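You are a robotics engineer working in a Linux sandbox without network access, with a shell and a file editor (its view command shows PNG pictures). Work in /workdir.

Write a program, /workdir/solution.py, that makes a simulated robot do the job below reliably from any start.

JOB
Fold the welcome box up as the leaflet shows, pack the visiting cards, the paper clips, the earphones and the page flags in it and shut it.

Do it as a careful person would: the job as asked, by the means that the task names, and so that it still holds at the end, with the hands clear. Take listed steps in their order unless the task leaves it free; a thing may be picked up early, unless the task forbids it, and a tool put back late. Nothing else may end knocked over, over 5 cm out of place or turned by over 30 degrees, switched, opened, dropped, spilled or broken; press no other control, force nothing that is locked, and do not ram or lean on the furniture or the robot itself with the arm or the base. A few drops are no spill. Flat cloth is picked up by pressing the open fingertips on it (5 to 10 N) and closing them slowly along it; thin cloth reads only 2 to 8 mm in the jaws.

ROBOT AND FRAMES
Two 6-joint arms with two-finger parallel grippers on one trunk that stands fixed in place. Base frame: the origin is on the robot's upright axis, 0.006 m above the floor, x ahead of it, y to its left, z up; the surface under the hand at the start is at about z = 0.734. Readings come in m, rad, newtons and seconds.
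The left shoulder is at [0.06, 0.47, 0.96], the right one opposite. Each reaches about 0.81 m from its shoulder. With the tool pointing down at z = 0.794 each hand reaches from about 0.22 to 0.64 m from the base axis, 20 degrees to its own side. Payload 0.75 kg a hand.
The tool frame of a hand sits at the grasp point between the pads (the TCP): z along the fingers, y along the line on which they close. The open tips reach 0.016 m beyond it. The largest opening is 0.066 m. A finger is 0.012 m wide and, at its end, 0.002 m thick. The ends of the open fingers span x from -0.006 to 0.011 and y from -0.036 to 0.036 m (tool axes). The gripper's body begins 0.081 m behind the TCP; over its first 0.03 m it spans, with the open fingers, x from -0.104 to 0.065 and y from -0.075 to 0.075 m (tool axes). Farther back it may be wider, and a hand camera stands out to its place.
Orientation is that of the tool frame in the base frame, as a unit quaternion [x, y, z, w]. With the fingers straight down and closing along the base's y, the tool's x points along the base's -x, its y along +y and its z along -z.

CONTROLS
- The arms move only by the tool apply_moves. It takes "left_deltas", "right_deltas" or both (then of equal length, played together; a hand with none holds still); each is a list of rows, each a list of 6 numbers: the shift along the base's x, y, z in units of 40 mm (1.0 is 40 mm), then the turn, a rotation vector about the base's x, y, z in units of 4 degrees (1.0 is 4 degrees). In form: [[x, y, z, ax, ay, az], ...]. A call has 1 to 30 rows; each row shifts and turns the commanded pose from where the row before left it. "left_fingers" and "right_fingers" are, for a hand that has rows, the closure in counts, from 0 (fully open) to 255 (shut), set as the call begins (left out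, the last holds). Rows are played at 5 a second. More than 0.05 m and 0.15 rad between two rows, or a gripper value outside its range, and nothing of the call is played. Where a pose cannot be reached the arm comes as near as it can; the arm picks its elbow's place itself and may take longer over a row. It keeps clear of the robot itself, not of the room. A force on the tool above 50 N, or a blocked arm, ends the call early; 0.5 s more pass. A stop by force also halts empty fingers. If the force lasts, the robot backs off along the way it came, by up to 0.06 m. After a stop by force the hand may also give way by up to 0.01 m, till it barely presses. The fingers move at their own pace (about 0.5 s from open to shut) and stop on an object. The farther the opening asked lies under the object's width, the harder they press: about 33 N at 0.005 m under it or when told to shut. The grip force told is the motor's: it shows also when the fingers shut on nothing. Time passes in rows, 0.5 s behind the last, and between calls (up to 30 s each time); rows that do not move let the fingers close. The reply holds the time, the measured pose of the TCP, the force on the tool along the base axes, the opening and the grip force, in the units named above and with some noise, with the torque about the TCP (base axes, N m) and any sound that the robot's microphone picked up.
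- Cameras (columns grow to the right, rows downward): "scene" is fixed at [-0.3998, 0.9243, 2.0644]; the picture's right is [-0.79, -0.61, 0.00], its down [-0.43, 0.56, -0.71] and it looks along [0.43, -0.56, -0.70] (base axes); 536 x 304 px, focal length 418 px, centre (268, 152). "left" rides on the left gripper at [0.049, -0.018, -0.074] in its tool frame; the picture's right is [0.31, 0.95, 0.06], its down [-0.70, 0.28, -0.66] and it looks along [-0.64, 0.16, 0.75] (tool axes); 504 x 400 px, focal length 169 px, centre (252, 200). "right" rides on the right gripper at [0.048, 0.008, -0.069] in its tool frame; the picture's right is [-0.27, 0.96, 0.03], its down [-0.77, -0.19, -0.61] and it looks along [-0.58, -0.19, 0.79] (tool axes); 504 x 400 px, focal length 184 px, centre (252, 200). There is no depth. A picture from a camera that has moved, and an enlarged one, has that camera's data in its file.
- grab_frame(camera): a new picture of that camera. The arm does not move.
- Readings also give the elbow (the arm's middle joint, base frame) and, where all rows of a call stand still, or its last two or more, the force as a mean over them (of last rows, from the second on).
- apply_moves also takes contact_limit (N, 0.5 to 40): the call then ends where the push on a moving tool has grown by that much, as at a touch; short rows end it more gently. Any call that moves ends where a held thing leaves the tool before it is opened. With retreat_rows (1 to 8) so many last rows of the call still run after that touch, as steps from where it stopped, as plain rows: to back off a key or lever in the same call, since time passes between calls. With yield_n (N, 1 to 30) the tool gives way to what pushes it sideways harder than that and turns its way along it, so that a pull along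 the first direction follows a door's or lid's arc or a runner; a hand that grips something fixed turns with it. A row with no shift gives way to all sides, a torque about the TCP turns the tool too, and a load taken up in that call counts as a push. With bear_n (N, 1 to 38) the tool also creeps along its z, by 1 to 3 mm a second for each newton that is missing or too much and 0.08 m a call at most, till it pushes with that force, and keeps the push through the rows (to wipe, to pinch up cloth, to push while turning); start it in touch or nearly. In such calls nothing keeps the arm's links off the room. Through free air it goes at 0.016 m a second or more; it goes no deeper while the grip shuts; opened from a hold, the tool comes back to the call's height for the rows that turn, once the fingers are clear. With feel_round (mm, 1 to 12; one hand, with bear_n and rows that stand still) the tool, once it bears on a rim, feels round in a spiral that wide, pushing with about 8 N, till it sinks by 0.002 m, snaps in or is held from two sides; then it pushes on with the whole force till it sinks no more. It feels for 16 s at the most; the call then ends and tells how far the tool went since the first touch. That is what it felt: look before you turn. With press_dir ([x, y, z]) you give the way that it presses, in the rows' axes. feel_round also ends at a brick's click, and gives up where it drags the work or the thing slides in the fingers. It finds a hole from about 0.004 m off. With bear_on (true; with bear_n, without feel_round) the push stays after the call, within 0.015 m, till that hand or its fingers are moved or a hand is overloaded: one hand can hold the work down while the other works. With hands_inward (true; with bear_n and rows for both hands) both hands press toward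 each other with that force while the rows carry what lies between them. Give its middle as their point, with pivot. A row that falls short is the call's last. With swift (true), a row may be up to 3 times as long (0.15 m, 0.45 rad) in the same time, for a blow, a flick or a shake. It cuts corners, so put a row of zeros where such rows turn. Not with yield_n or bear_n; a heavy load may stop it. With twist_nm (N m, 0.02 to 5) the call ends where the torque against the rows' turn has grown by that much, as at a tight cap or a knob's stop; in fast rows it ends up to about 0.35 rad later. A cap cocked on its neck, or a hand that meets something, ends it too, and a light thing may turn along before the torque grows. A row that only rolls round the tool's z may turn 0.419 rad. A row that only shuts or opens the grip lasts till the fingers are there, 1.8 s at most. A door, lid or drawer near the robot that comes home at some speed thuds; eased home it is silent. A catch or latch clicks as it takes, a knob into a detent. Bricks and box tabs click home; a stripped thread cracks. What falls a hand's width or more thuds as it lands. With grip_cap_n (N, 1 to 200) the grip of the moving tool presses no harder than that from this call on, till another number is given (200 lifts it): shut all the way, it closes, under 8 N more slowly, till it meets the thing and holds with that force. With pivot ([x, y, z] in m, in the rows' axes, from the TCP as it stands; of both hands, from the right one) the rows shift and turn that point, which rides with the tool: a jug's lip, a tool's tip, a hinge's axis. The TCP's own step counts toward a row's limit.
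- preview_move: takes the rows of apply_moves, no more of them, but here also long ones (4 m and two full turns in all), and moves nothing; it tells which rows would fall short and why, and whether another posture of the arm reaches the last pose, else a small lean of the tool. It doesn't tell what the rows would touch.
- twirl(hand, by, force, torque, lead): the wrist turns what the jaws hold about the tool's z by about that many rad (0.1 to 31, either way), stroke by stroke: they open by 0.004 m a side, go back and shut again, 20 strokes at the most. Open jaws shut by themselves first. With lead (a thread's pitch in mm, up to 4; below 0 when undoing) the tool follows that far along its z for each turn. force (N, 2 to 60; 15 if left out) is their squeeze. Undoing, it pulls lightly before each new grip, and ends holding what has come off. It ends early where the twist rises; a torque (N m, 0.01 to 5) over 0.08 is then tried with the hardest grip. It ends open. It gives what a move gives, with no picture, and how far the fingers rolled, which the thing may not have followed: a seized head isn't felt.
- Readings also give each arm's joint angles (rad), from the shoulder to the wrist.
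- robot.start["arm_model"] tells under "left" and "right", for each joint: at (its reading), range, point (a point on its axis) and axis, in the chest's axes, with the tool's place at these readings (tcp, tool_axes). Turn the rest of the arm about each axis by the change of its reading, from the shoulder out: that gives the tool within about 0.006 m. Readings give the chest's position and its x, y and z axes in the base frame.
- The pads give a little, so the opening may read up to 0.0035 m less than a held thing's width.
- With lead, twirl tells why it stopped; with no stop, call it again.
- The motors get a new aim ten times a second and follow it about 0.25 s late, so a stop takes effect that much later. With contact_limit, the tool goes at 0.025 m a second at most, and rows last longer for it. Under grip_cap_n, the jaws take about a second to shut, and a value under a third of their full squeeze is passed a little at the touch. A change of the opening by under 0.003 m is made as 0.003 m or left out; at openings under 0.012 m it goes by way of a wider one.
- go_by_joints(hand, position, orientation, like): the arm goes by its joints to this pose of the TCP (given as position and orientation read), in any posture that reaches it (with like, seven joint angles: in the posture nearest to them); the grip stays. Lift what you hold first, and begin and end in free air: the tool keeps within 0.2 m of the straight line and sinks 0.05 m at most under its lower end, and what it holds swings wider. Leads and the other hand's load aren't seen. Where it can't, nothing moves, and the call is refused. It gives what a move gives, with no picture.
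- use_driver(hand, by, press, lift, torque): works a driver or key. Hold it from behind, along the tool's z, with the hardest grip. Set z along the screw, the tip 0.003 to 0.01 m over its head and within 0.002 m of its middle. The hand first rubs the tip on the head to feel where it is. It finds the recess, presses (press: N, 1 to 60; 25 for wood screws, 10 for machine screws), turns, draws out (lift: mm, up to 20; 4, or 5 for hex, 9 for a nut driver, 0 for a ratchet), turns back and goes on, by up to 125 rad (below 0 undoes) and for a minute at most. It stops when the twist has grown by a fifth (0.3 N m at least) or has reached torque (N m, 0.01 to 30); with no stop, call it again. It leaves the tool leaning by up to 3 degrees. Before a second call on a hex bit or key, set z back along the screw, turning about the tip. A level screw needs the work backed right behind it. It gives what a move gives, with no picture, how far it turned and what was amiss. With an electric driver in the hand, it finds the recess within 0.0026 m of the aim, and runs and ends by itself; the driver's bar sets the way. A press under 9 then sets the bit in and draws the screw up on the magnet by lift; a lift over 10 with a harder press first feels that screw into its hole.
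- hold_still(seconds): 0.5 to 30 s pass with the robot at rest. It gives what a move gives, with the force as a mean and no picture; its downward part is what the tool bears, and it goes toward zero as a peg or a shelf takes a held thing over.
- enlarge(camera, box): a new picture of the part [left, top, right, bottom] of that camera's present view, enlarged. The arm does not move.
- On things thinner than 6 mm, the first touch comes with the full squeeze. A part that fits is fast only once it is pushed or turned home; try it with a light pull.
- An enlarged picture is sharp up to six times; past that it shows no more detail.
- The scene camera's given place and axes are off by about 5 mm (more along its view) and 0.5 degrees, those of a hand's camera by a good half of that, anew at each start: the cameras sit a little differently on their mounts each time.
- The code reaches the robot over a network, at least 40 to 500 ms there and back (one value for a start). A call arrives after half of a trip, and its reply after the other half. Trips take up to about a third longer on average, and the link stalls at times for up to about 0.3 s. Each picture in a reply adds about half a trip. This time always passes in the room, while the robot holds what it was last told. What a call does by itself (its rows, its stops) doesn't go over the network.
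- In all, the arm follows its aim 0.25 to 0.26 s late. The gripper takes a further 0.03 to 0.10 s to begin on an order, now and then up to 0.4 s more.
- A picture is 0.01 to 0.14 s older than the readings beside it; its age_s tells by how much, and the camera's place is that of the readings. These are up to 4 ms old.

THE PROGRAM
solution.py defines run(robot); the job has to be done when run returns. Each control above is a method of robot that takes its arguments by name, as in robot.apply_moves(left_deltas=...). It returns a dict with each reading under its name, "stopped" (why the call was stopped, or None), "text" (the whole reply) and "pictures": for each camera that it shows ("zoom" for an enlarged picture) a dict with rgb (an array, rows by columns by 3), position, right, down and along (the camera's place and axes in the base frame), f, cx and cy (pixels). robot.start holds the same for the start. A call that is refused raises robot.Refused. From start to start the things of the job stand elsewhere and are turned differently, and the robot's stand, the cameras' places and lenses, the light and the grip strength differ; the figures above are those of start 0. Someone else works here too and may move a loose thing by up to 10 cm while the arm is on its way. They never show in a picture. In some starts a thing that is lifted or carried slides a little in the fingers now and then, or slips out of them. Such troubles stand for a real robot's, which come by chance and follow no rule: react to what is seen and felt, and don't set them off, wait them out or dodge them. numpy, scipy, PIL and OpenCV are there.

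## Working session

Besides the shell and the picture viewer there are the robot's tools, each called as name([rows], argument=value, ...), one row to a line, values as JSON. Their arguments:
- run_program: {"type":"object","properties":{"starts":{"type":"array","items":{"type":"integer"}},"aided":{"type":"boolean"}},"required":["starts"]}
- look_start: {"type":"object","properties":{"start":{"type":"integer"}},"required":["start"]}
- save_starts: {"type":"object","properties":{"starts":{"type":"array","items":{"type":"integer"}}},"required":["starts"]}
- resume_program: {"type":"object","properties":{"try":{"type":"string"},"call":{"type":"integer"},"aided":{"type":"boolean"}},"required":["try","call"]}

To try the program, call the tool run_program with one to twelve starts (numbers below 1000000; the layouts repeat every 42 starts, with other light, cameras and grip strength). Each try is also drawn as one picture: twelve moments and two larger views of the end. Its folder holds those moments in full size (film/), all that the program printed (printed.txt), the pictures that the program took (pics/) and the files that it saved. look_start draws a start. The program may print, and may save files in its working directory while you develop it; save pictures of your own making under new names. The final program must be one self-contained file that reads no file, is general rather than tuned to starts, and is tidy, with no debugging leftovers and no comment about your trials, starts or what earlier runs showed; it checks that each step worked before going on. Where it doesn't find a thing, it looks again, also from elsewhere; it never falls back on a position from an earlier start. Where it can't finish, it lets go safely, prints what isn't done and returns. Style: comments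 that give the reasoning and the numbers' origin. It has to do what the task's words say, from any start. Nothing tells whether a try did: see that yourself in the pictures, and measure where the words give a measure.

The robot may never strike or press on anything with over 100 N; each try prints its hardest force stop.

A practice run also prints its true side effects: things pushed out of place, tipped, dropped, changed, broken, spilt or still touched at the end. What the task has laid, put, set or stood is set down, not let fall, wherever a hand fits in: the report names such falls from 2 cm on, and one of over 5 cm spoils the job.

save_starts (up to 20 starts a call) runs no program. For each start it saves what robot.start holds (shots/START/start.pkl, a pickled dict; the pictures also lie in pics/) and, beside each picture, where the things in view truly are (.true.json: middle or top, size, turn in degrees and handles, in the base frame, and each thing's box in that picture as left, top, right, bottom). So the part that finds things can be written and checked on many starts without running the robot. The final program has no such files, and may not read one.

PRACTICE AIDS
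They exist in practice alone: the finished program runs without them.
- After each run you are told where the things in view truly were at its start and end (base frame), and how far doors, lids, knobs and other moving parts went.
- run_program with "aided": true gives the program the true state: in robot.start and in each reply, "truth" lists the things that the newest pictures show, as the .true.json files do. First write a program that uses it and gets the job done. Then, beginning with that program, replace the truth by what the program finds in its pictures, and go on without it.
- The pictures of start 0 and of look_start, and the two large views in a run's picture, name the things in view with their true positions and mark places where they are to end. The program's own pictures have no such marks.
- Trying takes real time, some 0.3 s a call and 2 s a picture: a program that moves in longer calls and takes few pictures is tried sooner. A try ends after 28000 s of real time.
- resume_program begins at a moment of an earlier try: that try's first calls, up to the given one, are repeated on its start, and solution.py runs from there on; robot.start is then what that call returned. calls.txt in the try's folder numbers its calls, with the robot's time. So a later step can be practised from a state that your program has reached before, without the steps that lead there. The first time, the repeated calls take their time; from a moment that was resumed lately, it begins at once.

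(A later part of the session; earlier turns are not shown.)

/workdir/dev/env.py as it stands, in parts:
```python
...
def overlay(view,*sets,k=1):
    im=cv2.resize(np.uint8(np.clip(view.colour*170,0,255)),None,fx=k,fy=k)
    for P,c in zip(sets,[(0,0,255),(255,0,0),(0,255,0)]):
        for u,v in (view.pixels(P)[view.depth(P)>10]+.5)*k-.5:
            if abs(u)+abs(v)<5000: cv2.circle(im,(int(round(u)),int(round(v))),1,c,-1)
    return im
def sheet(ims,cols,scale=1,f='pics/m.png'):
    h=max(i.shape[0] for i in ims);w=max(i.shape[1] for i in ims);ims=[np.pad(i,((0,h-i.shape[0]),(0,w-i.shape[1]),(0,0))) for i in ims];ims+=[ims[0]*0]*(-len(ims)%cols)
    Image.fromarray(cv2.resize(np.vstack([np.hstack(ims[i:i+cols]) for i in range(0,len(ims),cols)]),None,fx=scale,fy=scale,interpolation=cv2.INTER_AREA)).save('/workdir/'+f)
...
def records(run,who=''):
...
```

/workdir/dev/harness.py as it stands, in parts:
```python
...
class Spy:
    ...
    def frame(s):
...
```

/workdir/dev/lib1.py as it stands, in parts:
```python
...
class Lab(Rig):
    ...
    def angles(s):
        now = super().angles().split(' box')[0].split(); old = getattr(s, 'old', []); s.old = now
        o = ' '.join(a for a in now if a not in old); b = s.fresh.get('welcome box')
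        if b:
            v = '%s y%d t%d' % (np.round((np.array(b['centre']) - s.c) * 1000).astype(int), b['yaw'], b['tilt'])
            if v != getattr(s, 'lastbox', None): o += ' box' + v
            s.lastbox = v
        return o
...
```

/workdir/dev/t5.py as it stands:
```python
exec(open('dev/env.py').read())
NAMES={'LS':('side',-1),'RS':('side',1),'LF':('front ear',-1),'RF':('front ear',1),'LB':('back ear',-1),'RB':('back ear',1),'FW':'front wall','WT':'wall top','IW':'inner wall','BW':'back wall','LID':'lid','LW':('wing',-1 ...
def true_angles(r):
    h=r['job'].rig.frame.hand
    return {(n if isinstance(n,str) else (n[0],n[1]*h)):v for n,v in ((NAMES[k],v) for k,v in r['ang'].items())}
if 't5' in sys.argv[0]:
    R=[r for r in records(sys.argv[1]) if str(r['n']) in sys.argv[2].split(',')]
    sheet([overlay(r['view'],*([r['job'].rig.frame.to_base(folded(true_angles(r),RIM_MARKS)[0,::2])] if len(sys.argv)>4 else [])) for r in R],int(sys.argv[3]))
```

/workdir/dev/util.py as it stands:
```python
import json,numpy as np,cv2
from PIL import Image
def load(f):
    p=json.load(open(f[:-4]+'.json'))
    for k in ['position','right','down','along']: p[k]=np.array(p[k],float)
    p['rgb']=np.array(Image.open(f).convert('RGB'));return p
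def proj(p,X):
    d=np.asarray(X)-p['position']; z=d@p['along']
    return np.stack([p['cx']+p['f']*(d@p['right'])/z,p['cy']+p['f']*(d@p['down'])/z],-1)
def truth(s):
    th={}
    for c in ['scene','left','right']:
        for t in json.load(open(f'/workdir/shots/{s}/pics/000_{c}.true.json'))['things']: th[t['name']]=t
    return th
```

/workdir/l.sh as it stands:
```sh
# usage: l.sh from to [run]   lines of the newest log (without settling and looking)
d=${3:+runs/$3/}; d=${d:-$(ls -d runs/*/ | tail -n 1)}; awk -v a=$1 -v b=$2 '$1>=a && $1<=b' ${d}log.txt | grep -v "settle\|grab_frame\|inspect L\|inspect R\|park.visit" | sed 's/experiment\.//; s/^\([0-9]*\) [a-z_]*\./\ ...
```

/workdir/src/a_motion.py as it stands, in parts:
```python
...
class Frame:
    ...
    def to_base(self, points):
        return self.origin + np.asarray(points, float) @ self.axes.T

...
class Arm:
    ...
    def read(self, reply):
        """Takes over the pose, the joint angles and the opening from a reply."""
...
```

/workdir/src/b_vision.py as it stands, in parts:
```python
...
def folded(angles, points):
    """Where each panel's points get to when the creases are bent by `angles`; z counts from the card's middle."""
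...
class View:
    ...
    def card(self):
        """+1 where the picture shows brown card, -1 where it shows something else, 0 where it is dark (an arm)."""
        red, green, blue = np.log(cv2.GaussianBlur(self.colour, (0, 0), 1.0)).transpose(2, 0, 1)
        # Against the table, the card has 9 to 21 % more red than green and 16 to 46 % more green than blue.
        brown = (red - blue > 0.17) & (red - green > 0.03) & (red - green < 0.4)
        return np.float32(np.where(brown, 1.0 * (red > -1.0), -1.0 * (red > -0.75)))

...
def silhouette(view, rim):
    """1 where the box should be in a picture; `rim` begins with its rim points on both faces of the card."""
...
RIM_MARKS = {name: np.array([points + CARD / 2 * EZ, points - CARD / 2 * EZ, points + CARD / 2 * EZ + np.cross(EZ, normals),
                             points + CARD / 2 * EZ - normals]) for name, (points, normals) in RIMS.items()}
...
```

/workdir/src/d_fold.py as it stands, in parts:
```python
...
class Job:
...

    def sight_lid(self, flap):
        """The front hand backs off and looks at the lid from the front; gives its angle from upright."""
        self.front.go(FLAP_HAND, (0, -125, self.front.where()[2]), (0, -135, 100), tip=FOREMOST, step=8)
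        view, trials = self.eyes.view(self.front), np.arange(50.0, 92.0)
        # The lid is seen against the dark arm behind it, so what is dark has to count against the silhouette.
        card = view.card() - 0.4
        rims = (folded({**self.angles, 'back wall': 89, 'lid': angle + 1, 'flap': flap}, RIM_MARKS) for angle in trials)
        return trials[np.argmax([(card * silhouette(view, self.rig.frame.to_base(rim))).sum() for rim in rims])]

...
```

```bash
cd /workdir && cat dev/env.py; python3 dev/t5.py 083_start54 873,882,896,898 2 && for s in 42 44 48 51 52 55 57 59 60 61 89; do echo == $s; grep -A12 "tuck_flap.press" runs/083_start$s/log.txt | grep -E "press|tuck_flap L|tuck_flap R" | cut -c1-200; done
```

```text
import sys,glob,pickle,json,time;sys.path.insert(0,'/workdir/dev')
exec(''.join(open(f).read() for f in sorted(glob.glob('/workdir/src/*.py'))))
from PIL import Image
from util import truth
np.set_printoptions(precision=1,suppress=True,linewidth=200)
def true_frame(th):
    loc={'lid':(0,207.2),'left lid wing':(-100.8,210.3),'right lid wing':(100.8,210.3),'lid flap':(0,303.6),'back wall':(0,106.1),'left back ear':(-111,105.7),'right back ear':(111,105.7),'left front ear':(-111,-107.5),'right front ear':(111,-107.5),'inner wall':(0,-161.8),'front wall':(0,-106.3),'wall top':(0,-134.2)}
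    A=np.array([v for k,v in loc.items() if 'welcome box '+k in th]);B=1000*np.array([th['welcome box '+k]['centre'][:2] for k in loc if 'welcome box '+k in th])
    a=A-A.mean(0);b=B-B.mean(0);ang=np.degrees(np.arctan2((a[:,0]*b[:,1]-a[:,1]*b[:,0]).sum(),(a*b).sum()));t=th['welcome box']
    return Frame(np.r_[B.mean(0)-turn(EZ,ang)[:2,:2]@A.mean(0),1000*(t['centre'][2]+sum(t['foot_top_z']))/3-1.5],ang)
def overlay(view,*sets,k=1):
    im=cv2.resize(np.uint8(np.clip(view.colour*170,0,255)),None,fx=k,fy=k)
    for P,c in zip(sets,[(0,0,255),(255,0,0),(0,255,0)]):
        for u,v in (view.pixels(P)[view.depth(P)>10]+.5)*k-.5:
            if abs(u)+abs(v)<5000: cv2.circle(im,(int(round(u)),int(round(v))),1,c,-1)
    return im
def sheet(ims,cols,scale=1,f='pics/m.png'):
    h=max(i.shape[0] for i in ims);w=max(i.shape[1] for i in ims);ims=[np.pad(i,((0,h-i.shape[0]),(0,w-i.shape[1]),(0,0))) for i in ims];ims+=[ims[0]*0]*(-len(ims)%cols)
    Image.fromarray(cv2.resize(np.vstack([np.hstack(ims[i:i+cols]) for i in range(0,len(ims),cols)]),None,fx=scale,fy=scale,interpolation=cv2.INTER_AREA)).save('/workdir/'+f)
import io
class _U(pickle.Unpickler):
    def persistent_load(u,n): return None if n=='spy' else globals()[n]
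def thaw(b): return _U(io.BytesIO(b)).load()
def records(run,who=''):
    d=glob.glob('/workdir/runs/%s*'%run)[0];out=[]
    F=sorted(glob.glob(d+'/pics/*.png'),key=lambda f:int(f.split('/')[-1].split('_')[0]));A=pickle.load(open(d+'/state.pkl','rb'))[1];F=F[-len(A):]
    for i,r in enumerate(A):
        if who not in r['caller']: continue
        (cam,p),=r['reply']['pictures'].items();f=[F[i]]
        if not f: continue
        p['rgb']=np.array(Image.open(f[0]).convert('RGB'));r['cam']=cam;r['pic']=p;r['job']=j=thaw(r['job'])
        arm={a.name:a for a in j.rig.arms}.get(cam);r['view']=View(p,j.eyes.white.get(cam,j.eyes.white['scene']),arm);out.append(r)
    return out
== 42
941 tuck_flap.press L -2,84,37.0 e0,1,-0 f0,-1,-3 F-1,2,-5 LID61 
942 shut.tuck_flap R 1,-99,30.7 e1,-1,1 F-5,-5,5 LF90 LB91 RB91 FW89 BW90 
945 shut.tuck_flap R -1,-92,117.0 e-1,-1,1 F5,4,-1 RB90 
948 shut.tuck_flap R 5,-60,103.9 e5,-4,1 F5,7,-3 LID63 FL100 
949 shut.tuck_flap L 0,85,38.4 e2,2,1 f0,-1,-3 F5,-7,-4 w53.8 R 0,-69,61.6 e0,-1,-2 f0,2,-2 F-1,2,-4 LID80 FL102 
950 shut.tuck_flap R 3,-93,63.2 e3,0,-1 F-6,-4,4 FL96 
== 44
796 tuck_flap.press R -3,83,35.9 e0,2,-1 f0,-1,-3 F1,-3,-4 LID61 box1,3,1 
797 shut.tuck_flap L 0,-98,32.0 e0,1,2 F-5,-3,5 FW89 LID62 box1,4,1 
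800 shut.tuck_flap L -1,-90,117.9 e-1,2,2 F5,3,-1  box1,3,1 
803 shut.tuck_flap L 4,-60,103.6 e4,-4,1 F4,6,-2 LB90 RB90 FL100 
804 shut.tuck_flap L -1,-72,61.5 e-1,-4,-2 f0,2,-2 F-2,2,-2 R -3,84,35.7 e0,3,-2 f0,-1,-3 F5,-10,-3 w53.9 LID82 FL96 box1,2,1 
805 shut.tuck_flap L -1,-94,64.7 e-1,-1,1 F-6,-3,3 FL95 box-1,0,1 
== 48
847 tuck_flap.press L -4,83,35.8 e0,2,-2 f0,-1,-3 F-3,2,-3 BW90 LID61 box0,0,1 
848 shut.tuck_flap R -2,-98,30.5 e-2,1,1 F-6,-4,4 FW89 LID62 
851 shut.tuck_flap R -2,-92,116.6 e-2,-1,-0 F6,3,-2  
853 shut.tuck_flap R 3,-59,105.1 e3,-3,2 F6,7,-2 BW88 LID65 FL98 
854 shut.tuck_flap L -4,84,37.8 e1,3,0 f0,-1,-3 F5,-9,-4 w53.8 R -2,-71,61.9 e-2,-3,-2 f0,2,-2 F-1,1,-2 BW90 LID80 FL107 box0,-2,0 
855 shut.tuck_flap R -1,-92,66.7 e-1,1,3 F-6,-4,4 FL96 box0,-3,0 
== 51
871 tuck_flap.press L -4,84,35.7 e-1,2,-2 f0,-1,-3 F-3,0,-4 LID62 box4,0,0 
872 shut.tuck_flap R 0,-99,29.4 e0,-1,-1 F-6,-3,4 FW89 
875 shut.tuck_flap R -3,-93,112.0 e-3,0,-1 F5,4,-2  
878 shut.tuck_flap R 6,-61,101.1 e6,-4,1 F3,6,-2 LID63 FL100 
879 shut.tuck_flap L -3,86,36.2 e0,4,-1 f0,-1,-3 F4,-8,-4 w53.8 R 1,-71,61.2 e1,-3,-3 f0,2,-2 F0,2,-4 LID81 FL104 box5,-3,0 
880 shut.tuck_flap R 0,-93,63.9 e0,0,-0 F-6,-4,3 FL96 box1,-6,0 
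== 52
852 tuck_flap.press L -5,83,33.6 e1,1,-2 f0,-1,-3 F-2,0,-6 LB91 RB91 BW90 LID64 box6,-2,0 
853 shut.tuck_flap R 0,-97,30.3 e0,2,0 F-7,-4,4 FW89 box7,-2,0 
856 shut.tuck_flap R -2,-95,104.6 e-2,1,0 F6,4,-2  
858 shut.tuck_flap R 4,-64,93.6 e4,-5,0 F4,7,-2 LB90 RB90 LID65 FL99 
859 shut.tuck_flap L -5,87,32.5 e1,5,-3 f0,-1,-3 F5,-9,-4 w53.6 R 0,-71,62.1 e0,-3,-2 f0,2,-2 F-1,2,-3 LID83 FL95 
860 shut.tuck_flap R 2,-93,65.6 e2,0,2 F-6,-4,3  box6,-3,1 
== 55
789 tuck_flap.press L -6,85,33.8 e-1,4,-4 f0,-1,-3 F-3,1,-2 LID64 box1,-2,0 
790 shut.tuck_flap R -2,-99,28.8 e-2,0,-1 F-4,-4,5 FW89 
793 shut.tuck_flap R -3,-93,109.0 e-3,1,-1 F5,3,-2  
797 shut.tuck_flap R 2,-61,98.0 e2,-4,0 F4,6,-3 FL95 
798 shut.tuck_flap L -5,85,36.4 e0,4,-1 f0,-1,-3 F5,-9,-4 w52.7 R 0,-71,61.4 e0,-3,-3 f0,2,-2 F0,2,-2 LID80 FL96 box1,-4,0 
799 shut.tuck_flap R 0,-94,63.7 e0,-1,-0 F-6,-3,4  box-2,-7,0 
== 57
882 tuck_flap.press L -5,81,36.7 e1,0,-0 f0,-1,-3 F0,-3,-7 LID60 box6,-2,0 
883 shut.tuck_flap R 2,-99,30.5 e2,0,0 F-4,-2,4 FW89 box6,-3,0 
886 shut.tuck_flap R -3,-88,119.5 e-3,2,-0 F6,4,-1  
888 shut.tuck_flap R 4,-60,105.2 e4,-5,-0 F5,7,-4 LB90 RB90 FL103 
889 shut.tuck_flap L -4,85,34.7 e1,3,-2 f0,-1,-3 F6,-9,-4 w53.9 R 1,-73,60.5 e1,-5,-3 f0,2,-2 F-2,3,-4 LID84 FL95 
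890 shut.tuck_flap R 2,-94,65.2 e2,-1,1 F-6,-4,4 FL94 box3,-6,1 
== 59
908 tuck_flap.press L -5,85,34.1 e-1,3,-3 f0,-1,-3 F-2,-2,-3 LID64 box-4,7,2 
909 shut.tuck_flap R 1,-98,32.3 e1,1,2 F-5,-5,4 FW89 box-4,8,2 
912 shut.tuck_flap R -1,-94,108.6 e-1,1,1 F4,3,-1  
914 shut.tuck_flap R 4,-63,96.8 e4,-4,1 F5,6,-2 LB90 RB90 LID65 FL95 
915 shut.tuck_flap L -4,84,35.0 e0,3,-3 f0,-1,-3 F5,-8,-4 w54.2 R 1,-71,61.8 e1,-3,-2 f0,2,-2 F-1,1,-3 LID81 FL96 box-4,6,1 
916 shut.tuck_flap R 1,-94,65.5 e1,-1,1 F-7,-4,4  box-5,5,1 
== 60
850 tuck_flap.press L -3,84,36.2 e0,2,-2 f0,-1,-3 F-1,1,-3 BW90 LID62 box0,0,0 
851 shut.tuck_flap R 0,-98,32.0 e0,1,2 F-4,-5,4 FW89 box0,1,1 
854 shut.tuck_flap R -2,-92,115.4 e-2,0,1 F5,4,-1  
856 shut.tuck_flap R 3,-61,101.3 e3,-5,-0 F5,7,-3 LB90 RB90 FL100 
857 shut.tuck_flap L -2,85,37.1 e1,3,-1 f0,-1,-3 F5,-8,-2 w54.1 R -1,-70,61.7 e-1,-2,-2 f0,2,-2 F-1,1,-3 LID81 FL101 box0,0,0 
858 shut.tuck_flap R 0,-94,64.7 e0,-1,1 F-5,-5,5 FL96 box0,-1,0 
== 61
858 tuck_flap.press L -3,82,33.8 e1,1,-1 f0,-1,-3 F-2,0,-5 LID64 box5,-3,0 
859 shut.tuck_flap R -1,-99,32.4 e-1,0,2 F-5,-4,4 FW89 
862 shut.tuck_flap R -1,-97,103.7 e-1,-1,0 F4,3,-2 LID65 
864 shut.tuck_flap R 4,-63,93.2 e4,-4,0 F5,7,-3 FL104 
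865 shut.tuck_flap L -3,86,33.2 e2,4,-2 f0,-1,-3 F4,-9,-5 w53.6 R 0,-71,61.4 e0,-3,-3 f0,2,-2 F-1,3,-3 LID81 FL102 box6,-4,-1 
866 shut.tuck_flap R 0,-92,65.0 e0,1,1 F-5,-4,4 LID82 FL96 box3,-6,0 
== 89
924 tuck_flap.press L -6,85,33.4 e-1,3,-3 f0,-1,-3 F-2,0,-3 LID65 box-5,2,0 
925 shut.tuck_flap R 1,-97,30.7 e1,1,1 F-4,-3,5  
928 shut.tuck_flap R -1,-95,104.6 e-1,0,1 F5,4,-1  
930 shut.tuck_flap R 3,-63,92.1 e3,-4,-1 F5,6,-3 LB90 RB90 LID66 FL96 
931 shut.tuck_flap L -7,86,32.8 e-2,4,-4 f0,-1,-3 F5,-9,-3 w54.8 R -3,-69,60.5 e-3,-1,-4 f0,2,-2 F-1,1,-3 FW89 BW89 LID83 FL94 
932 shut.tuck_flap R -1,-93,63.5 e-1,0,-1 F-5,-4,3 BW90 FL95 box-6,0,0 
```

View /workdir/pics/m.png

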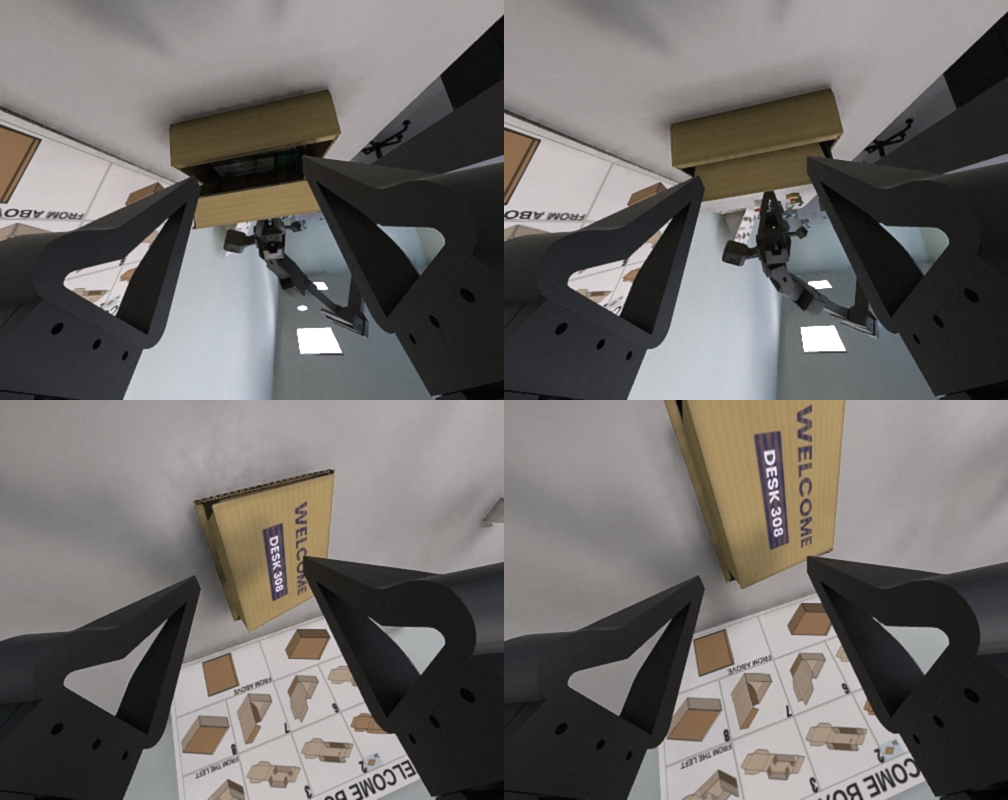

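```bash
cd /workdir && cat src/b_vision.py | sed -n 1,260p
```

```text
# ======================================================================== the blank
# The box's frame: origin on the table under the middle of the base, +y toward the lid, +x away from the robot.

CARD = 3.0      # thickness
# A panel of the flat blank hangs on `parent` by a crease that lies `crease` mm out along `out`.
# The outlines are measured from pictures of the blank, rectified to the table.
Panel = namedtuple('Panel', 'parent out crease outline')


def both_halves(*half):
    """A symmetric outline from its half at +x."""
    return [*half, *[(-x, y) for x, y in half[::-1]]]


def blank():
    """All panels, each after its parent; one of a pair is named with its side."""
    panels = {
        'base': Panel(None, -EY, -81.5, both_halves((86.5, -81.6), (86.5, 81.5))),
        'front wall': Panel('base', -EY, 81.6, both_halves((88.5, -130.9), (88.5, -81.6))),
        'wall top': Panel('front wall', -EY, 130.9, both_halves((84.0, -137.4), (84.0, -130.9))),
        'inner wall': Panel('wall top', -EY, 137.4, both_halves((81.0, -184.3), (84.0, -137.4))),
        'back wall': Panel('base', EY, 81.5, both_halves((86.7, 81.5), (86.7, 130.6))),
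        'lid': Panel('back wall', EY, 130.6, both_halves((82.8, 130.6), (82.8, 283.5))),
        'flap': Panel('lid', EY, 283.5, both_halves((77.0, 283.5), (65.2, 325.5)))}
    paired = {
        'side': Panel('base', EX, 86.5, [(86.5, -79), (135.8, -79), (135.8, 79), (86.5, 79)]),
        'front ear': Panel('side', -EY, 78.0, [(90.2, -78), (90.2, -138), (123.5, -138), (133.8, -118), (133.8, -78)]),
        'back ear': Panel('side', EY, 78.0, [(90.2, 78), (90.2, 134.7), (123.5, 134.7), (133.8, 114.7), (133.8, 78)]),
        'tab': Panel('inner wall', -EY, 184.3, [(30, -184.3), (32, -187.3), (62.5, -187.3), (65.5, -184.3)]),
        'wing': Panel('lid', EX, 82.0, [(82, 137.5), (90, 139), (98, 144.7), (107.3, 154.6), (115.2, 166.5),
                                        (123.3, 183), (123.3, 262), (82, 278.4)])}
    for name, (parent, out, crease, outline) in paired.items():
        for side in (1, -1):      # far and near
            panels[name, side] = Panel((parent, side) if parent in paired else parent, out * [side, 1, 1], crease,
                                       [(side * x, y) for x, y in outline])
    return {name: panel._replace(outline=np.pad(panel.outline, ((0, 0), (0, 1)))) for name, panel in panels.items()}


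def rim_of(outline, step=5.0):
    """Points along a convex outline, and the way out of it at each."""
    points, normals = [], []
    for a, b in zip(outline, np.roll(outline, -1, axis=0)):
        count, normal = int(norm(b - a) / step), unit(np.cross(b - a, EZ))
        points += [a + (b - a) * (i + 0.5) / count for i in range(count)]
        normals += [normal * np.sign(normal @ (a - outline.mean(0)))] * count
    return np.array(points), np.array(normals)


def face_of(outline, step=15.0):
    """A grid of points inside an outline."""
    grid = [(x, y, 0.0) for x in np.arange(-135 + step / 2, 135, step) for y in np.arange(-178, 325, step)]
    return np.reshape([p for p in grid if cv2.pointPolygonTest(np.float32(outline[:, :2]), p[:2], False) > 0], (-1, 3))


BLANK = blank()
SIDE_WALLS, FRONT_EARS, BACK_EARS = ([(kind, side) for side in (-1, 1)] for kind in ('side', 'front ear', 'back ear'))
FRONT_WALLS = ['front wall', 'wall top', 'inner wall']
RIMS = {name: rim_of(panel.outline) for name, panel in BLANK.items()}
FACES = {name: face_of(panel.outline) for name, panel in BLANK.items()}


def folded(angles, points):
    """Where each panel's points get to when the creases are bent by `angles`; z counts from the card's middle."""
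    poses = {None: (np.eye(3), CARD / 2 * EZ)}
    for name, panel in BLANK.items():
        axes, origin = poses[panel.parent]
        if angles.get(name):
            bend, pivot = turn(np.cross(panel.out, EZ), angles[name]), panel.crease * panel.out
            axes, origin = axes @ bend, origin + axes @ (pivot - bend @ pivot)
        poses[name] = axes, origin
    return np.concatenate([own @ poses[name][0].T + poses[name][1] for name, own in points.items()], axis=-2)


# ======================================================================== seeing

def white_of(picture):
    """A camera's colour cast: the table and the walls are nearly grey, and they are the palest things in view."""
    colours = picture['rgb'].reshape(-1, 3) + 3.0
    white = np.median(colours[colours.min(1) >= np.percentile(colours.min(1), 75)], axis=0)
    return white / white[1]


class View:
    """A picture, freed of its colour cast, and the true place of its camera."""

    def __init__(self, picture, white, arm=None):
        self.colour = cv2.GaussianBlur(np.float32((picture['rgb'] + 3.0) / white), (0, 0), 0.7)
        self.colour /= np.percentile(self.colour[..., 0], 85)       # the table, or the card, comes to about 1
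        self.focal, self.centre = picture['f'], np.array([picture['cx'], picture['cy']]) - 0.5
        (self.place, self.axes), self.arm = camera_pose(picture), arm
        if arm:
            axes = self.axes @ arm.mount[1].T
            self.q = joint_angles(arm.side, self.place - axes @ arm.mount[0], axes)
            self.correct()

    def correct(self):
        """Places a hand's camera by the arm's present calibration."""
        (tcp, axes), mount, seat = self.arm.true_pose(self.q), self.arm.mount, self.arm.seat
        self.place, self.axes = tcp + axes @ (mount[0] + seat[:3]), axes @ spin(seat[3:]) @ mount[1]

    def depth(self, points):
        return (points - self.place) @ self.axes[:, 2]

    def pixels(self, points):
        seen = (points - self.place) @ self.axes
        return self.centre + self.focal * seen[..., :2] / np.maximum(seen[..., 2:], 1.0)

    def card(self):
        """+1 where the picture shows brown card, -1 where it shows something else, 0 where it is dark (an arm)."""
        red, green, blue = np.log(cv2.GaussianBlur(self.colour, (0, 0), 1.0)).transpose(2, 0, 1)
        # Against the table, the card has 9 to 21 % more red than green and 16 to 46 % more green than blue.
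        brown = (red - blue > 0.17) & (red - green > 0.03) & (red - green < 0.4)
        return np.float32(np.where(brown, 1.0 * (red > -1.0), -1.0 * (red > -0.75)))

    def cuts(self):
        """From 0 to 1, how much each pixel looks like a cut edge of the card, with its dark and light flutes."""
        contrast = cv2.morphologyEx(np.log(self.colour[..., 2]), cv2.MORPH_GRADIENT, np.ones((3, 3)))
        # The black arms also make sharp edges; unlike the flutes, they are dark over more than a few pixels.
        arms = cv2.dilate(cv2.erode(np.uint8(self.colour[..., 0] < 0.3), np.ones((4, 4))), np.ones((11, 11)))
        return np.float32((contrast / 0.35).clip(0, 1) * (cv2.dilate(self.card(), np.ones((5, 5))) > 0) * (arms == 0))

    def table(self):
        """1 where the picture shows bare table: grey, light and even."""
        colour = np.log(cv2.GaussianBlur(self.colour, (0, 0), 1.5))
        steps = cv2.morphologyEx(colour[..., 1], cv2.MORPH_GRADIENT, np.ones((5, 5)))
        return np.float32((np.ptp(colour, axis=2) < 0.15) & (colour[..., 1] > -0.75) & (steps < 0.08))


def sample(image, pixels):
    """The image at a 2-D array of pixels; 0 outside it."""
    return cv2.remap(image, np.float32(np.clip(pixels, -9, 9999)), None, cv2.INTER_LINEAR)


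def search(score, middle, span, count=4000):
    """The best place within middle +- span and its score, by ever finer random samples round the best so far."""
    rng, span = np.random.default_rng(0), np.array(span, float)
    samples = middle + span * rng.uniform(-1, 1, (count, len(span)))
    jitter = span / count ** (1 / np.count_nonzero(span))
    for kept in (40, 20, 10):
        best = samples[np.argsort(-score(samples))[:kept]]
        samples = np.vstack([best, best.repeat(1000 // kept, axis=0) + jitter * rng.normal(size=(1000, len(span)))])
        samples, jitter = np.clip(samples, middle - span, middle + span), jitter / 2
    scores = score(samples)
    return samples[scores.argmax()], scores.max()


def placed(points, poses):
    """Points (or one set for each pose) laid at each of some level poses (x, y, yaw)."""
    x, y, yaw = poses.T[:3, :, None]
    u, v, z = np.moveaxis(points, -1, 0)
    return np.stack(np.broadcast_arrays(x + cos(yaw) * u - sin(yaw) * v, y + sin(yaw) * u + cos(yaw) * v, z), axis=-1)


def locate_box(views, frame, angles, span, count=4000):
    """Roughly, the frame within `span` (x, y, yaw) of `frame` in which the box covers most card and least else."""
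    points, masks = folded(angles, FACES), [view.card() for view in views]

    def score(poses):
        laid = frame.to_base(placed(points, poses))
        return sum(sample(mask, view.pixels(laid)).mean(1) for view, mask in zip(views, masks)) / len(views)

    return frame.moved(*search(score, ZERO, span, count)[0])


def silhouette(view, rim):
    """1 where the box should be in a picture; `rim` begins with its rim points on both faces of the card."""
    covered = np.zeros(view.colour.shape[:2], np.float32)
    for own in np.split(rim[:2], np.cumsum([len(points) for points, _ in RIMS.values()])[:-1], axis=1):
        in_front = own[view.depth(own) > 30]
        if len(in_front):
            cv2.fillConvexPoly(covered, cv2.convexHull(np.int32(np.round(view.pixels(in_front)))), 1.0)
    return covered


def card_edges(view, rim, reach):
    """Looks across the box's expected silhouette for the step from card to table.

    `rim` holds each rim point on the card's upper and lower face, a little along the edge and a little inward.
    Gives which points were found, on which face, where in the picture, and the picture's way across the edge.
    """
    upper, lower, ahead, inward = view.pixels(rim)
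    along = (ahead - upper) / np.maximum(norm(ahead - upper, axis=1), 1e-9)[:, None]
    across = along[:, ::-1] * [1, -1]
    across *= np.sign(((upper - inward) * across).sum(1))[:, None]
    face = (((lower - upper) * across).sum(1) > 0).astype(int)
    expected, in_front = np.where(face[:, None], lower, upper), view.depth(rim[0]) > 30
    free = np.flatnonzero(in_front & (sample(silhouette(view, rim), (expected + 2.5 * across)[None])[0] < 0.5))
    # Profiles in half pixels, with 3 pixels more at each end to judge the colours on both sides.
    # A dark background is an arm more often than the floor, so it is trusted only once the fit is close.
    darkest, reach = 0.33 * (reach > 4), np.clip(reach * view.focal / view.depth(rim[0, free]), 2, 40)[:, None]
    offsets = np.arange(-43, 43.1, 0.5)
    profile = sum(sample(view.colour, (expected + k * along)[free, None] + offsets[:, None] * across[free, None])
                  for k in (-1, 0, 1)) / 3
    brown, light = np.log((profile[..., 0] + 0.01) / (profile[..., 2] + 0.01)), ndimage.minimum_filter1d(profile[..., 0], 13)
    slope = ndimage.gaussian_filter1d(profile[..., 2] - profile[..., 0], 1.5, order=1)
    inside, outside = np.roll(brown, 6, axis=1), np.roll(brown, -6, axis=1)
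    # Brown inside and grey outside, by the limits of View.card(); what is redder than 1.0 is a pack.
    fitting = ((inside - outside > 0.15) & (inside > 0.17) & (inside < 1.0) & (outside < 0.2)
               & (light > darkest) & (abs(offsets) <= reach))
    merit = slope * fitting * np.exp(-0.5 * (offsets / reach) ** 2)
    rows = np.flatnonzero(merit.max(1) > 0.004)
    peak, found = merit[rows].argmax(1), free[rows]
    # A parabola through the steepest sample and its neighbours places the edge between the samples.
    before, top, after = (slope[rows, peak + k] for k in (-1, 0, 1))
    offset = offsets[peak] + 0.5 * np.clip((before - after) / (2 * (before - 2 * top + after) - 1e-9), -1, 1)
    return found, face[found], expected[found] + offset[:, None] * across[found], across[found]


# The rim points as card_edges() wants them.
RIM_MARKS = {name: np.array([points + CARD / 2 * EZ, points - CARD / 2 * EZ, points + CARD / 2 * EZ + np.cross(EZ, normals),
                             points + CARD / 2 * EZ - normals]) for name, (points, normals) in RIMS.items()}
# `points` is how many edge points lie on the fitted silhouette, and `share` what part they are of all that were found.
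Fit = namedtuple('Fit', 'shift swing angles covariance points share')


def fit_box(views, frame, angles, spread, loose=(), reaches=(12, 8, 5, 3, 2)):
    """Fits the box's silhouette to some pictures: its shift and turn (rad) in `frame`, and the `loose` creases.

    `spread` is how far each of these may be expected to be off, and `reaches` how far (mm) each round looks for edges.
    """
    spread = np.array(spread, float)

    def bent(x):
        return {**angles, **{name: angles.get(name, 0) + more for name, more in zip(loose, x[6:])}}

    def rim(x):
        return frame.to_base(folded(bent(x), RIM_MARKS) @ spin(x[3:6]).T + x[:3])

    def misses(x):
        """How far each edge point that was found lies from the silhouette, in mm."""
        marks = rim(x)
        return np.concatenate([((view.pixels(marks[face, found]) - seen) * across).sum(1) * view.depth(marks[0, found]) / view.focal
                               for view, (found, face, seen, across) in zip(views, edges)])

    x = np.zeros(len(spread))
    for reach in reaches:
        edges = [card_edges(view, rim(x), reach) for view in views]
        slopes = np.transpose([(misses(x + step) - misses(x)) / step.sum() for step in np.diag(spread / 1000)])
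        for _ in range(3):      # Gauss-Newton steps in which far-off points count for little
            miss = misses(x)
            weighted = slopes.T / ((reach / 4) ** 2 + miss ** 2)
            covariance = np.linalg.inv(weighted @ slopes + np.diag(spread ** -2))
            x = x - covariance @ (weighted @ miss + x / spread ** 2)
    near = abs(misses(x)) < 1.5
    return Fit(x[:3], x[3:6], bent(x), covariance, near.sum(), near.sum() / max(len(near), 1))


def scan_creases(views, frame, angles, names):
    """Three distinct bends of one crease, or of two in a row, at which the cut edges of what hangs on them are seen best."""
    hanging, steps = [names[0]], np.arange(-8.0, 116.0, 2 * len(names))
    for other, panel in BLANK.items():
        if panel.parent in hanging:
            hanging.append(other)
    free = {name: RIMS[name][0][RIMS[name][1] @ BLANK[name].out > -0.9] for name in hanging}
    samples = np.array(list(product(steps, repeat=len(names))))
    edges = np.array([folded({**angles, **dict(zip(names, bends))}, free) for bends in samples])
    scores = sum((sample(view.cuts(), view.pixels(frame.to_base(edges))) ** 2).mean(1) for view in views) * (edges[..., 2].min(1) > -2)
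    for _ in range(3):
```

```bash
cd /workdir && cat > dev/t26.py <<'EOF'
exec(open('dev/env.py').read())
import os
out=[]
for d in sorted(glob.glob('runs/07[578]_start*')+glob.glob('runs/083_start*')):
    if not os.path.exists(d+'/state.pkl'): continue
    try: R=records(d.split('/')[1]+'',"sight_lid") if glob.glob('/workdir/runs/%s*'%d.split('/')[1])[0].endswith(d) else None
    except Exception as e: print(d,repr(e)[:80]); continue
    if R is None: print('skip',d); continue
    for r in R:
        j=r['job']; out.append(dict(run=d,n=r['n'],pic=r['pic'],white=j.eyes.white.get(r['cam']),frame=(j.rig.frame.origin,j.rig.frame.yaw,j.rig.frame.hand),angles=dict(j.angles),ang=r['ang'],job=pickle.dumps(None)))
        view=r['view']; card=view.card()-0.4; trials=np.arange(50.,96.)
        flap=94 if r['ang']['LID']>70 else j.angles['flap']
        s=[(card*silhouette(view,j.rig.frame.to_base(folded({**j.angles,'back wall':89,'lid':a+1,'flap':flap},RIM_MARKS)))).sum() for a in trials]
        print(d[5:],r['n'],'seen',trials[np.argmax(s)],'true %.1f'%(r['ang']['LID']+r['ang']['BW']-90),'FL %.0f'%r['ang']['FL'],flush=True)
EOF
time python3 dev/t26.py
```

```text
075_start10 886 seen 67.0 true 66.5 FL 71
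075_start10 893 seen 89.0 true 81.5 FL 96
075_start12 943 seen 62.0 true 62.0 FL 71
075_start12 950 seen 82.0 true 80.9 FL 96
075_start13 829 seen 65.0 true 64.4 FL 71
075_start13 836 seen 76.0 true 74.9 FL 96
075_start13 848 seen 62.0 true 61.6 FL 71
075_start13 855 seen 88.0 true 82.1 FL 96
075_start4 965 seen 64.0 true 63.0 FL 71
075_start4 972 seen 86.0 true 83.2 FL 95
075_start6 860 seen 62.0 true 61.1 FL 72
075_start6 867 seen 81.0 true 79.3 FL 96
075_start8 942 seen 64.0 true 62.8 FL 70
075_start8 951 seen 84.0 true 81.8 FL 96
077_start0 924 seen 64.0 true 63.0 FL 73
077_start0 932 seen 91.0 true 82.3 FL 96
077_start15 862 seen 62.0 true 62.0 FL 71
077_start15 869 seen 83.0 true 81.8 FL 96
077_start17 902 seen 63.0 true 62.5 FL 72
077_start17 909 seen 87.0 true 84.1 FL 95
077_start19 902 seen 63.0 true 62.9 FL 72
077_start19 909 seen 89.0 true 81.6 FL 96
077_start2 868 seen 62.0 true 61.6 FL 73
077_start2 876 seen 84.0 true 82.0 FL 96
077_start9 912 seen 62.0 true 62.0 FL 71
077_start9 919 seen 92.0 true 82.3 FL 96
078_start11 788 seen 62.0 true 61.3 FL 70
078_start11 795 seen 85.0 true 83.8 FL 95
078_start3 900 seen 64.0 true 63.4 FL 70
078_start3 907 seen 85.0 true 83.2 FL 95
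078_start43 917 seen 64.0 true 63.3 FL 72
078_start43 924 seen 82.0 true 81.2 FL 96
078_start46 800 seen 62.0 true 61.7 FL 72
078_start46 807 seen 86.0 true 83.8 FL 95
078_start49 889 seen 59.0 true 59.2 FL 70
078_start49 896 seen 85.0 true 84.5 FL 94
078_start50 949 seen 63.0 true 62.4 FL 72
078_start50 956 seen 86.0 true 83.3 FL 95
078_start56 927 seen 66.0 true 65.8 FL 72
078_start56 934 seen 88.0 true 80.0 FL 96
078_start58 757 seen 62.0 true 61.7 FL 73
078_start58 764 seen 87.0 true 85.0 FL 94
083_start42 944 seen 62.0 true 61.6 FL 72
083_start42 952 seen 83.0 true 81.0 FL 96
083_start44 799 seen 62.0 true 62.0 FL 72
083_start44 807 seen 84.0 true 82.7 FL 95
083_start48 850 seen 62.0 true 62.0 FL 73
083_start48 857 seen 81.0 true 80.2 FL 96
083_start51 874 seen 63.0 true 62.6 FL 72
083_start51 882 seen 94.0 true 81.6 FL 96
083_start52 855 seen 66.0 true 64.8 FL 70
083_start52 862 seen 89.0 true 83.5 FL 95
083_start54 873 seen 64.0 true 63.3 FL 70
083_start54 882 seen 89.0 true 74.9 FL 96
083_start55 792 seen 64.0 true 64.0 FL 71
083_start55 801 seen 82.0 true 80.5 FL 96
083_start57 885 seen 61.0 true 60.5 FL 73
083_start57 892 seen 86.0 true 84.6 FL 94
083_start59 911 seen 65.0 true 64.9 FL 72
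083_start59 918 seen 90.0 true 81.3 FL 96
083_start60 853 seen 63.0 true 62.4 FL 72
083_start60 860 seen 89.0 true 81.5 FL 96
083_start61 861 seen 66.0 true 65.0 FL 71
083_start61 868 seen 91.0 true 82.5 FL 96
083_start89 927 seen 66.0 true 65.3 FL 72
083_start89 934 seen 93.0 true 83.0 FL 95
real	0m5.160s
user	0m5.152s
sys	0m0.163s
```

```bash
cd /workdir && cat > dev/t26.py <<'EOF'
exec(open('dev/env.py').read())
import os
E=[];ims=[]
def mask(view,t,b=0.17,blur=1.0):
    red, green, blue = np.log(cv2.GaussianBlur(view.colour, (0, 0), blur)).transpose(2, 0, 1)
    return np.float32((red - blue > b) & (red - green > 0.03) & (red - green < 0.4)&(red>t))
for d in sorted(glob.glob('runs/07[578]_start*')+glob.glob('runs/083_start*')):
    if not os.path.exists(d+'/state.pkl'): continue
    R=records(d.split('/')[1]+'',"sight_lid") if glob.glob('/workdir/runs/%s*'%d.split('/')[1])[0].endswith(d) else []
    for r in R:
        j=r['job']; view=r['view']; trials=np.arange(50.,96.)
        flap=94 if r['ang']['LID']>70 else j.angles['flap']
        S=np.array([silhouette(view,j.rig.frame.to_base(folded({**j.angles,'back wall':89,'lid':a+1,'flap':flap},RIM_MARKS))) for a in trials])
        true=r['ang']['LID']+r['ang']['BW']-90
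        M=[mask(view,t,b)-.5 for t,b in ((-1.3,.17),(-1.6,.17),(-2,.17),(-9,.17),(-9,.25),(-9,.3))]
        e=[trials[np.argmax((S*m).sum((1,2)))]-true for m in M];E.append([true]+e)
        if np.abs(e).max()>2.5: print(d[5:],r['n'],'true %.1f'%true,np.array(e))
        if '083' in d and true>70 and len(ims)<12: ims+= [overlay(view)[60:260,130:380],np.uint8(np.dstack([M[3]+.5]*3)*255)[60:260,130:380]]
E=np.array(E)
for m in (E[:,0]<70,E[:,0]>70): print(E[m,1:].mean(0),E[m,1:].std(0),E[m,1:].min(0),E[m,1:].max(0))
sheet(ims,4)
EOF
python3 dev/t26.py
```

```text
075_start10 893 true 81.5 [4.5 2.5 2.5 2.5 4.5 7.5]
075_start12 950 true 80.9 [1.1 1.1 1.1 1.1 2.1 3.1]
075_start13 855 true 82.1 [0.9 0.9 0.9 0.9 2.9 3.9]
075_start4 972 true 83.2 [1.8 1.8 1.8 1.8 1.8 2.8]
075_start6 867 true 79.3 [1.7 1.7 1.7 1.7 2.7 3.7]
075_start8 951 true 81.8 [2.2 1.2 1.2 1.2 2.2 3.2]
077_start0 932 true 82.3 [3.7 2.7 2.7 2.7 3.7 4.7]
077_start17 909 true 84.1 [1.9 1.9 1.9 1.9 2.9 2.9]
077_start19 909 true 81.6 [6.4 5.4 5.4 5.4 6.4 8.4]
077_start2 876 true 82.0 [2. 2. 2. 2. 3. 3.]
077_start9 919 true 82.3 [9.7 9.7 9.7 9.7 9.7 9.7]
078_start50 956 true 83.3 [1.7 1.7 1.7 1.7 2.7 3.7]
078_start56 934 true 80.0 [6. 5. 4. 4. 5. 5.]
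078_start58 764 true 85.0 [2. 1. 1. 1. 2. 3.]
083_start42 952 true 81.0 [1. 1. 1. 1. 2. 3.]
083_start51 882 true 81.6 [ 5.4  4.4  4.4  4.4  5.4 12.4]
083_start52 862 true 83.5 [3.5 2.5 2.5 2.5 3.5 3.5]
083_start54 882 true 74.9 [14.1 14.1 14.1 14.1 14.1 14.1]
083_start59 918 true 81.3 [3.7 3.7 3.7 3.7 3.7 4.7]
083_start60 860 true 81.5 [4.5 3.5 3.5 3.5 4.5 5.5]
083_start61 868 true 82.5 [4.5 3.5 3.5 3.5 4.5 8.5]
083_start89 934 true 83.0 [10.  4.  4.  4. 10. 10.]
[0.3 0.2 0.2 0.2 0.5 0.9] [0.3 0.4 0.4 0.4 0.4 0.4] [-0.6 -0.6 -0.6 -0.6 -0.2  0.1] [1.  1.  1.  1.  1.3 1.6]
[3.1 2.6 2.6 2.6 3.5 4.5] [3.1 2.8 2.7 2.7 2.8 3.3] [0.2 0.2 0.2 0.2 0.8 1.1] [14.1 14.1 14.1 14.1 14.1 14.1]
```

View /workdir/pics/m.png

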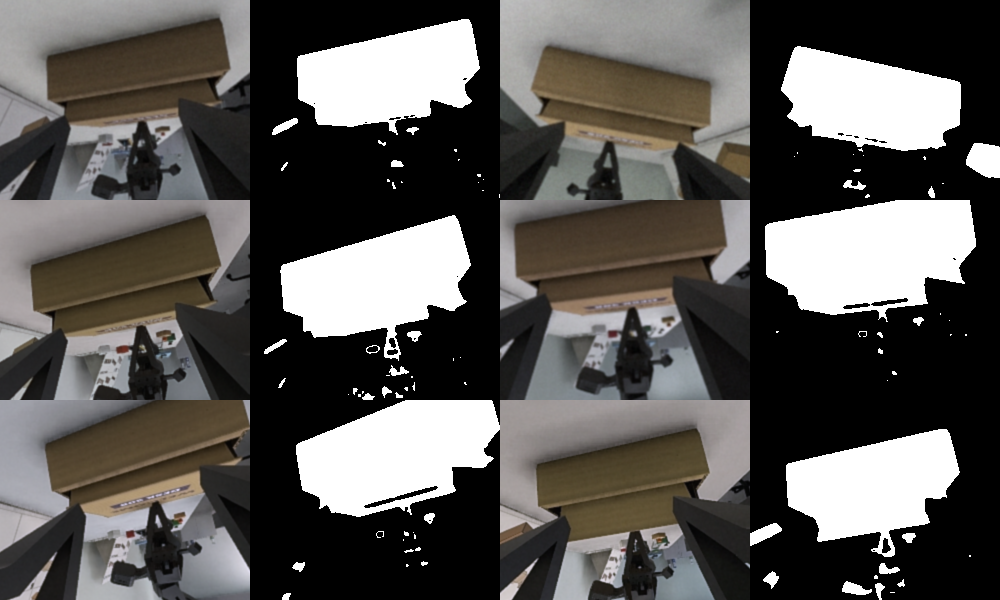

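```bash
cd /workdir && for s in 42 44 48 51 52 55 57 59 60 61 89; do echo == $s; tac runs/083_start$s/log.txt | awk '/sight_lid.view/{exit} {print}' | tac | sed -n 2,9p | grep -v "park\|inspect" | cut -c1-150 | grep -E "insist|LID|attempt.shut [RL] -?[0-9]+,-" ; done
```

```text
== 42
954 attempt.shut R -1,-52,59.3 e-1,1,1 F3,4,-3 LID90 FL90 
955 attempt.shut LID91 
== 44
809 attempt.shut L -3,-55,57.2 e-3,-2,-1 F4,3,-3 LID92 FL89 box-1,-1,1 
== 48
859 attempt.shut R -1,-53,60.8 e-1,0,3 F-1,-1,-2 LID90 FL90 box-1,-4,1 
860 shut.insist R -2,-54,57.0 e-2,-1,-1 f0,0,-3 F0,0,-2 LID92 FL89 
== 51
884 attempt.shut R 0,-54,58.1 e0,-1,0 F-1,-1,-3 BW89 LID93 FL87 
== 52
864 attempt.shut R 0,-52,59.7 e0,1,2 F2,1,-5 LID90 FL90 
865 shut.insist R -1,-54,57.5 e-1,-1,-0 f0,0,-2 F3,3,-2 LID91 FL89 
866 attempt.shut LID92 FL88 
== 55
803 attempt.shut R -2,-54,58.9 e-2,-1,1 F4,3,-4 LID92 FL89 
== 57
894 attempt.shut R -1,-53,57.5 e-1,0,-0 F5,5,-3 BW89 LID92 FL88 
898 shut.let_go R 4,-158,168.1 e4,-5,0 F-7,-3,2 BW87 LID91 FL89 
== 59
920 attempt.shut R -1,-53,59.0 e-1,0,1 F5,4,-2 LID90 FL90 box-5,4,1 
922 attempt.shut L -7,288,102.3 e-2,-24,-5 F-6,3,2 LID92 FL88 
== 60
862 attempt.shut R -2,-53,58.1 e-2,0,0 F5,4,-4 LID91 FL89 
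864 attempt.shut L -3,288,103.9 e-1,-24,-5 F-6,3,2 LID92 FL88 
== 61
870 attempt.shut R -3,-52,58.4 e-3,1,0 F1,1,-3 BW89 LID92 FL88 box3,-7,0 
== 89
936 attempt.shut R -2,-53,58.2 e-2,0,0 F4,4,-4 FW90 LID91 FL90 box-6,-1,0 
```

```bash
cd /workdir && sh l.sh 418 480 083_start89 | cut -c1-190
```

```text
418 pin_ears L 1,79,50.1 e1,-1,1 f0,-1,-8 F5,-4,-13 LS77 LB91 RB90 
419 pin_ears L 1,78,48.1 e1,-1,0 f0,-1,-12 F4,-4,-15 w58.6 LS80 RS77 LB93 
420 pin_ears L 1,78,45.8 e1,0,-0 f0,-1,-12 F3,-4,-15 w52.1 LS83 RS80 
421 pin_ears L 1,78,43.7 e1,-1,-0 f0,-1,-12 F3,-4,-16 w47.5 LS86 RS82 RB91 
422 pin_ears L 1,77,41.6 e1,-1,-0 f0,-1,-12 F3,-4,-17 w42.7 LS89 RS85 LF87 
423 pin_ears L 1,77,38.8 e1,0,-1 f0,-1,-12 F4,-4,-14 w35.9 LS92 RS88 LF89 
424 press L 0,76,38.0 e-1,-1,-1 f0,-1,-27 F3,-2,-33 RS90 RF88 LB95 FW53 
428 TRACK True err 5,1,0.3 at 410,2,1 t950
429 roll_and_press R 39,-196,110.8 e1,-1,1 F-5,-2,3 w0.0 box-5,-1,0 
430 roll_inner_wall R 38,-185,54.5 e0,0,-1 F4,2,-2 
431 push_wall_upright R 35,-139,59.7 e-3,3,-0 f0,2,0 F5,4,-1 w15.9 
432 push_wall_upright R 35,-127,66.6 e-3,3,-0 f0,2,0 F-1,0,-2 w32.9 
433 push_wall_upright R 35,-112,72.3 e-3,3,0 f0,2,0 F6,3,-4 w50.0 FW62 
434 push_wall_upright R 38,-94,77.3 e0,1,1 f0,2,0 F4,3,-4 w50.0 RF89 FW76 
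435 push_wall_upright R 36,-84,40.3 e-2,2,1 f0,3,0 F4,5,-4 LF90 RF90 FW90 WT6 IW27 
436 roll_inner_wall R 37,-53,80.6 e-1,2,1 f0,4,-2 F0,3,4 w54.0 WT11 IW39 
437 roll_inner_wall R 37,-45,66.9 e-1,3,-1 f0,3,-3 F2,4,-2 w51.3 WT18 IW56 tab-31.2,70.9 
438 roll_inner_wall R 37,-42,56.9 e-1,2,1 f0,2,-3 F5,6,-4 w48.3 WT19 IW71 tab-29.1,57.1 
439 roll_inner_wall R 37,-42,43.5 e-1,2,0 f0,1,-3 F5,5,-5 w45.6 WT18 IW91 tab-32.1,40.0 
440 roll_inner_wall R 37,-49,31.3 e-1,0,-1 f0,0,-2 F3,2,-4 w37.8 RF89 FW83 WT14 IW117 tab-45.4,28.6 
441 roll_inner_wall R 38,-52,26.7 e0,3,2 f0,0,-2 F6,6,-4 w32.7 RB92 FW86 IW124 tab-48.0,21.9 box-4,-1,0 
442 insist R 38,-53,25.5 e0,2,1 f0,-1,-2 F4,2,-4 RF90 FW87 IW125 tab-48.6,21.0 
443 roll_inner_wall R 38,-58,22.9 e0,3,2 f0,-1,-1 F6,6,-4 w27.0 RB91 FW89 IW133 tab-53.1,15.5 
444 insist R 38,-57,21.4 e0,3,0 f0,-1,-2 F-3,-4,-3 FW90 IW134 tab-53.9,14.9 
445 pinch_walls R 33,-72,9.9 e-5,1,-10 f0,0,-10 F4,3,-4 w22.1 FW91 WT25 tab-61.2,9.8 
446 tilt R 34,-72,6.9 e-4,2,-3 f0,0,-3 F5,3,-5 WT27 IW133 tab-62.0,9.3 
447 tilt R 36,-78,4.7 e-2,-2,-2 f0,0,-3 F-5,-7,-1 w8.6 RB92 WT57 IW122 tab-75.5,4.4 box-4,0,0 
448 tilt R 36,-78,4.2 e-2,0,-1 f0,0,-3 F-7,-7,-1 WT58 IW121 tab-75.5,4.3 
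449 pinch_walls R 36,-78,4.3 e0,0,0 f0,0,-8 F5,8,-11 RS91 FW90 WT59 IW120 tab-75.5,4.2 
450 let_go L 0,75,150.2 e0,-1,1 F0,0,4 LB87 RB86 tab-75.6,4.2 box-4,-1,0 
451 press_tabs L -77,30,101.2 e-1,0,1 F-3,6,2 w0.0 RS90 tab-75.5,4.2 
452 press_tabs L -68,-76,72.4 e-2,0,-2 F3,-9,-2 WT60 tab-75.5,4.1 
453 bear_on_wall L -68,-76,72.4 e-2,0,-2 F2,-8,-2 
454 bear_on_wall L -67,-76,64.7 e-1,0,-1 F0,0,-3 
458 bear_on_wall L -66,-77,53.8 e0,-1,6 F0,0,-9 tab-75.5,4.1 
459 press L -65,-76,53.6 e0,0,-0 f0,-6,-17 F-1,-6,-17 IW119 
460 press_tabs R 36,-79,4.1 e0,0,-0 f0,0,-8 F6,6,-11 w8.6 WT62 IW118 tab-75.5,3.9 
461 press R 36,-78,3.8 e0,0,-0 F-6,-5,4 IW117 
462 press_tabs R 36,-78,4.2 e0,1,0 F1,1,1 w14.6 LS88 RS88 WT65 IW110 tab-71.2,3.9 box-4,-2,0 
463 press L -66,-77,52.8 e0,-1,-0 f0,-7,-23 F-2,-1,-21 FW89 WT68 IW105 BW-1 tab-70.0,3.7 box-3,-3,0 tilt1 
464 press_tabs R 36,-79,4.0 e0,-1,-0 F-1,0,-2 w8.4 FW90 WT71 IW109 tab-75.5,3.0 box-4,-2,0 tilt1 
465 press R 36,-79,4.0 e0,0,0 F4,4,-0 tab-75.6,3.0 
466 press_tabs R 35,-80,4.8 e-1,-1,1 F6,6,-1 w15.4 LS89 RS89 WT80 IW99 tab-74.4,2.0 box-5,-2,0 tilt1 click click
467 press L -66,-78,51.3 e0,0,-0 f0,-11,-34 F-5,-5,-32 WT82 IW98 
468 press_tabs WT90 IW90 box-6,-3,0 
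469 press_tabs L -75,30,103.4 e1,0,3 F-2,7,3 FW89 WT89 
470 release_wall R 35,-80,4.8 e-1,-1,1 F1,1,0 w65.6 
471 release_wall R 35,-80,104.5 e-1,-1,1 F0,0,3 
476 TRACK True err 4,0,0.3 at 408,0,1 t1050
477 grip_wall R 0,-79,109.0 e0,-1,-1 F-7,-7,1 w35.6 box-4,0,0 
478 grip_wall R 0,-79,59.6 e0,-1,-0 F-1,0,-2 
480 grip_wall R 0,-79,15.0 e0,-1,0 F-1,0,-2 
```

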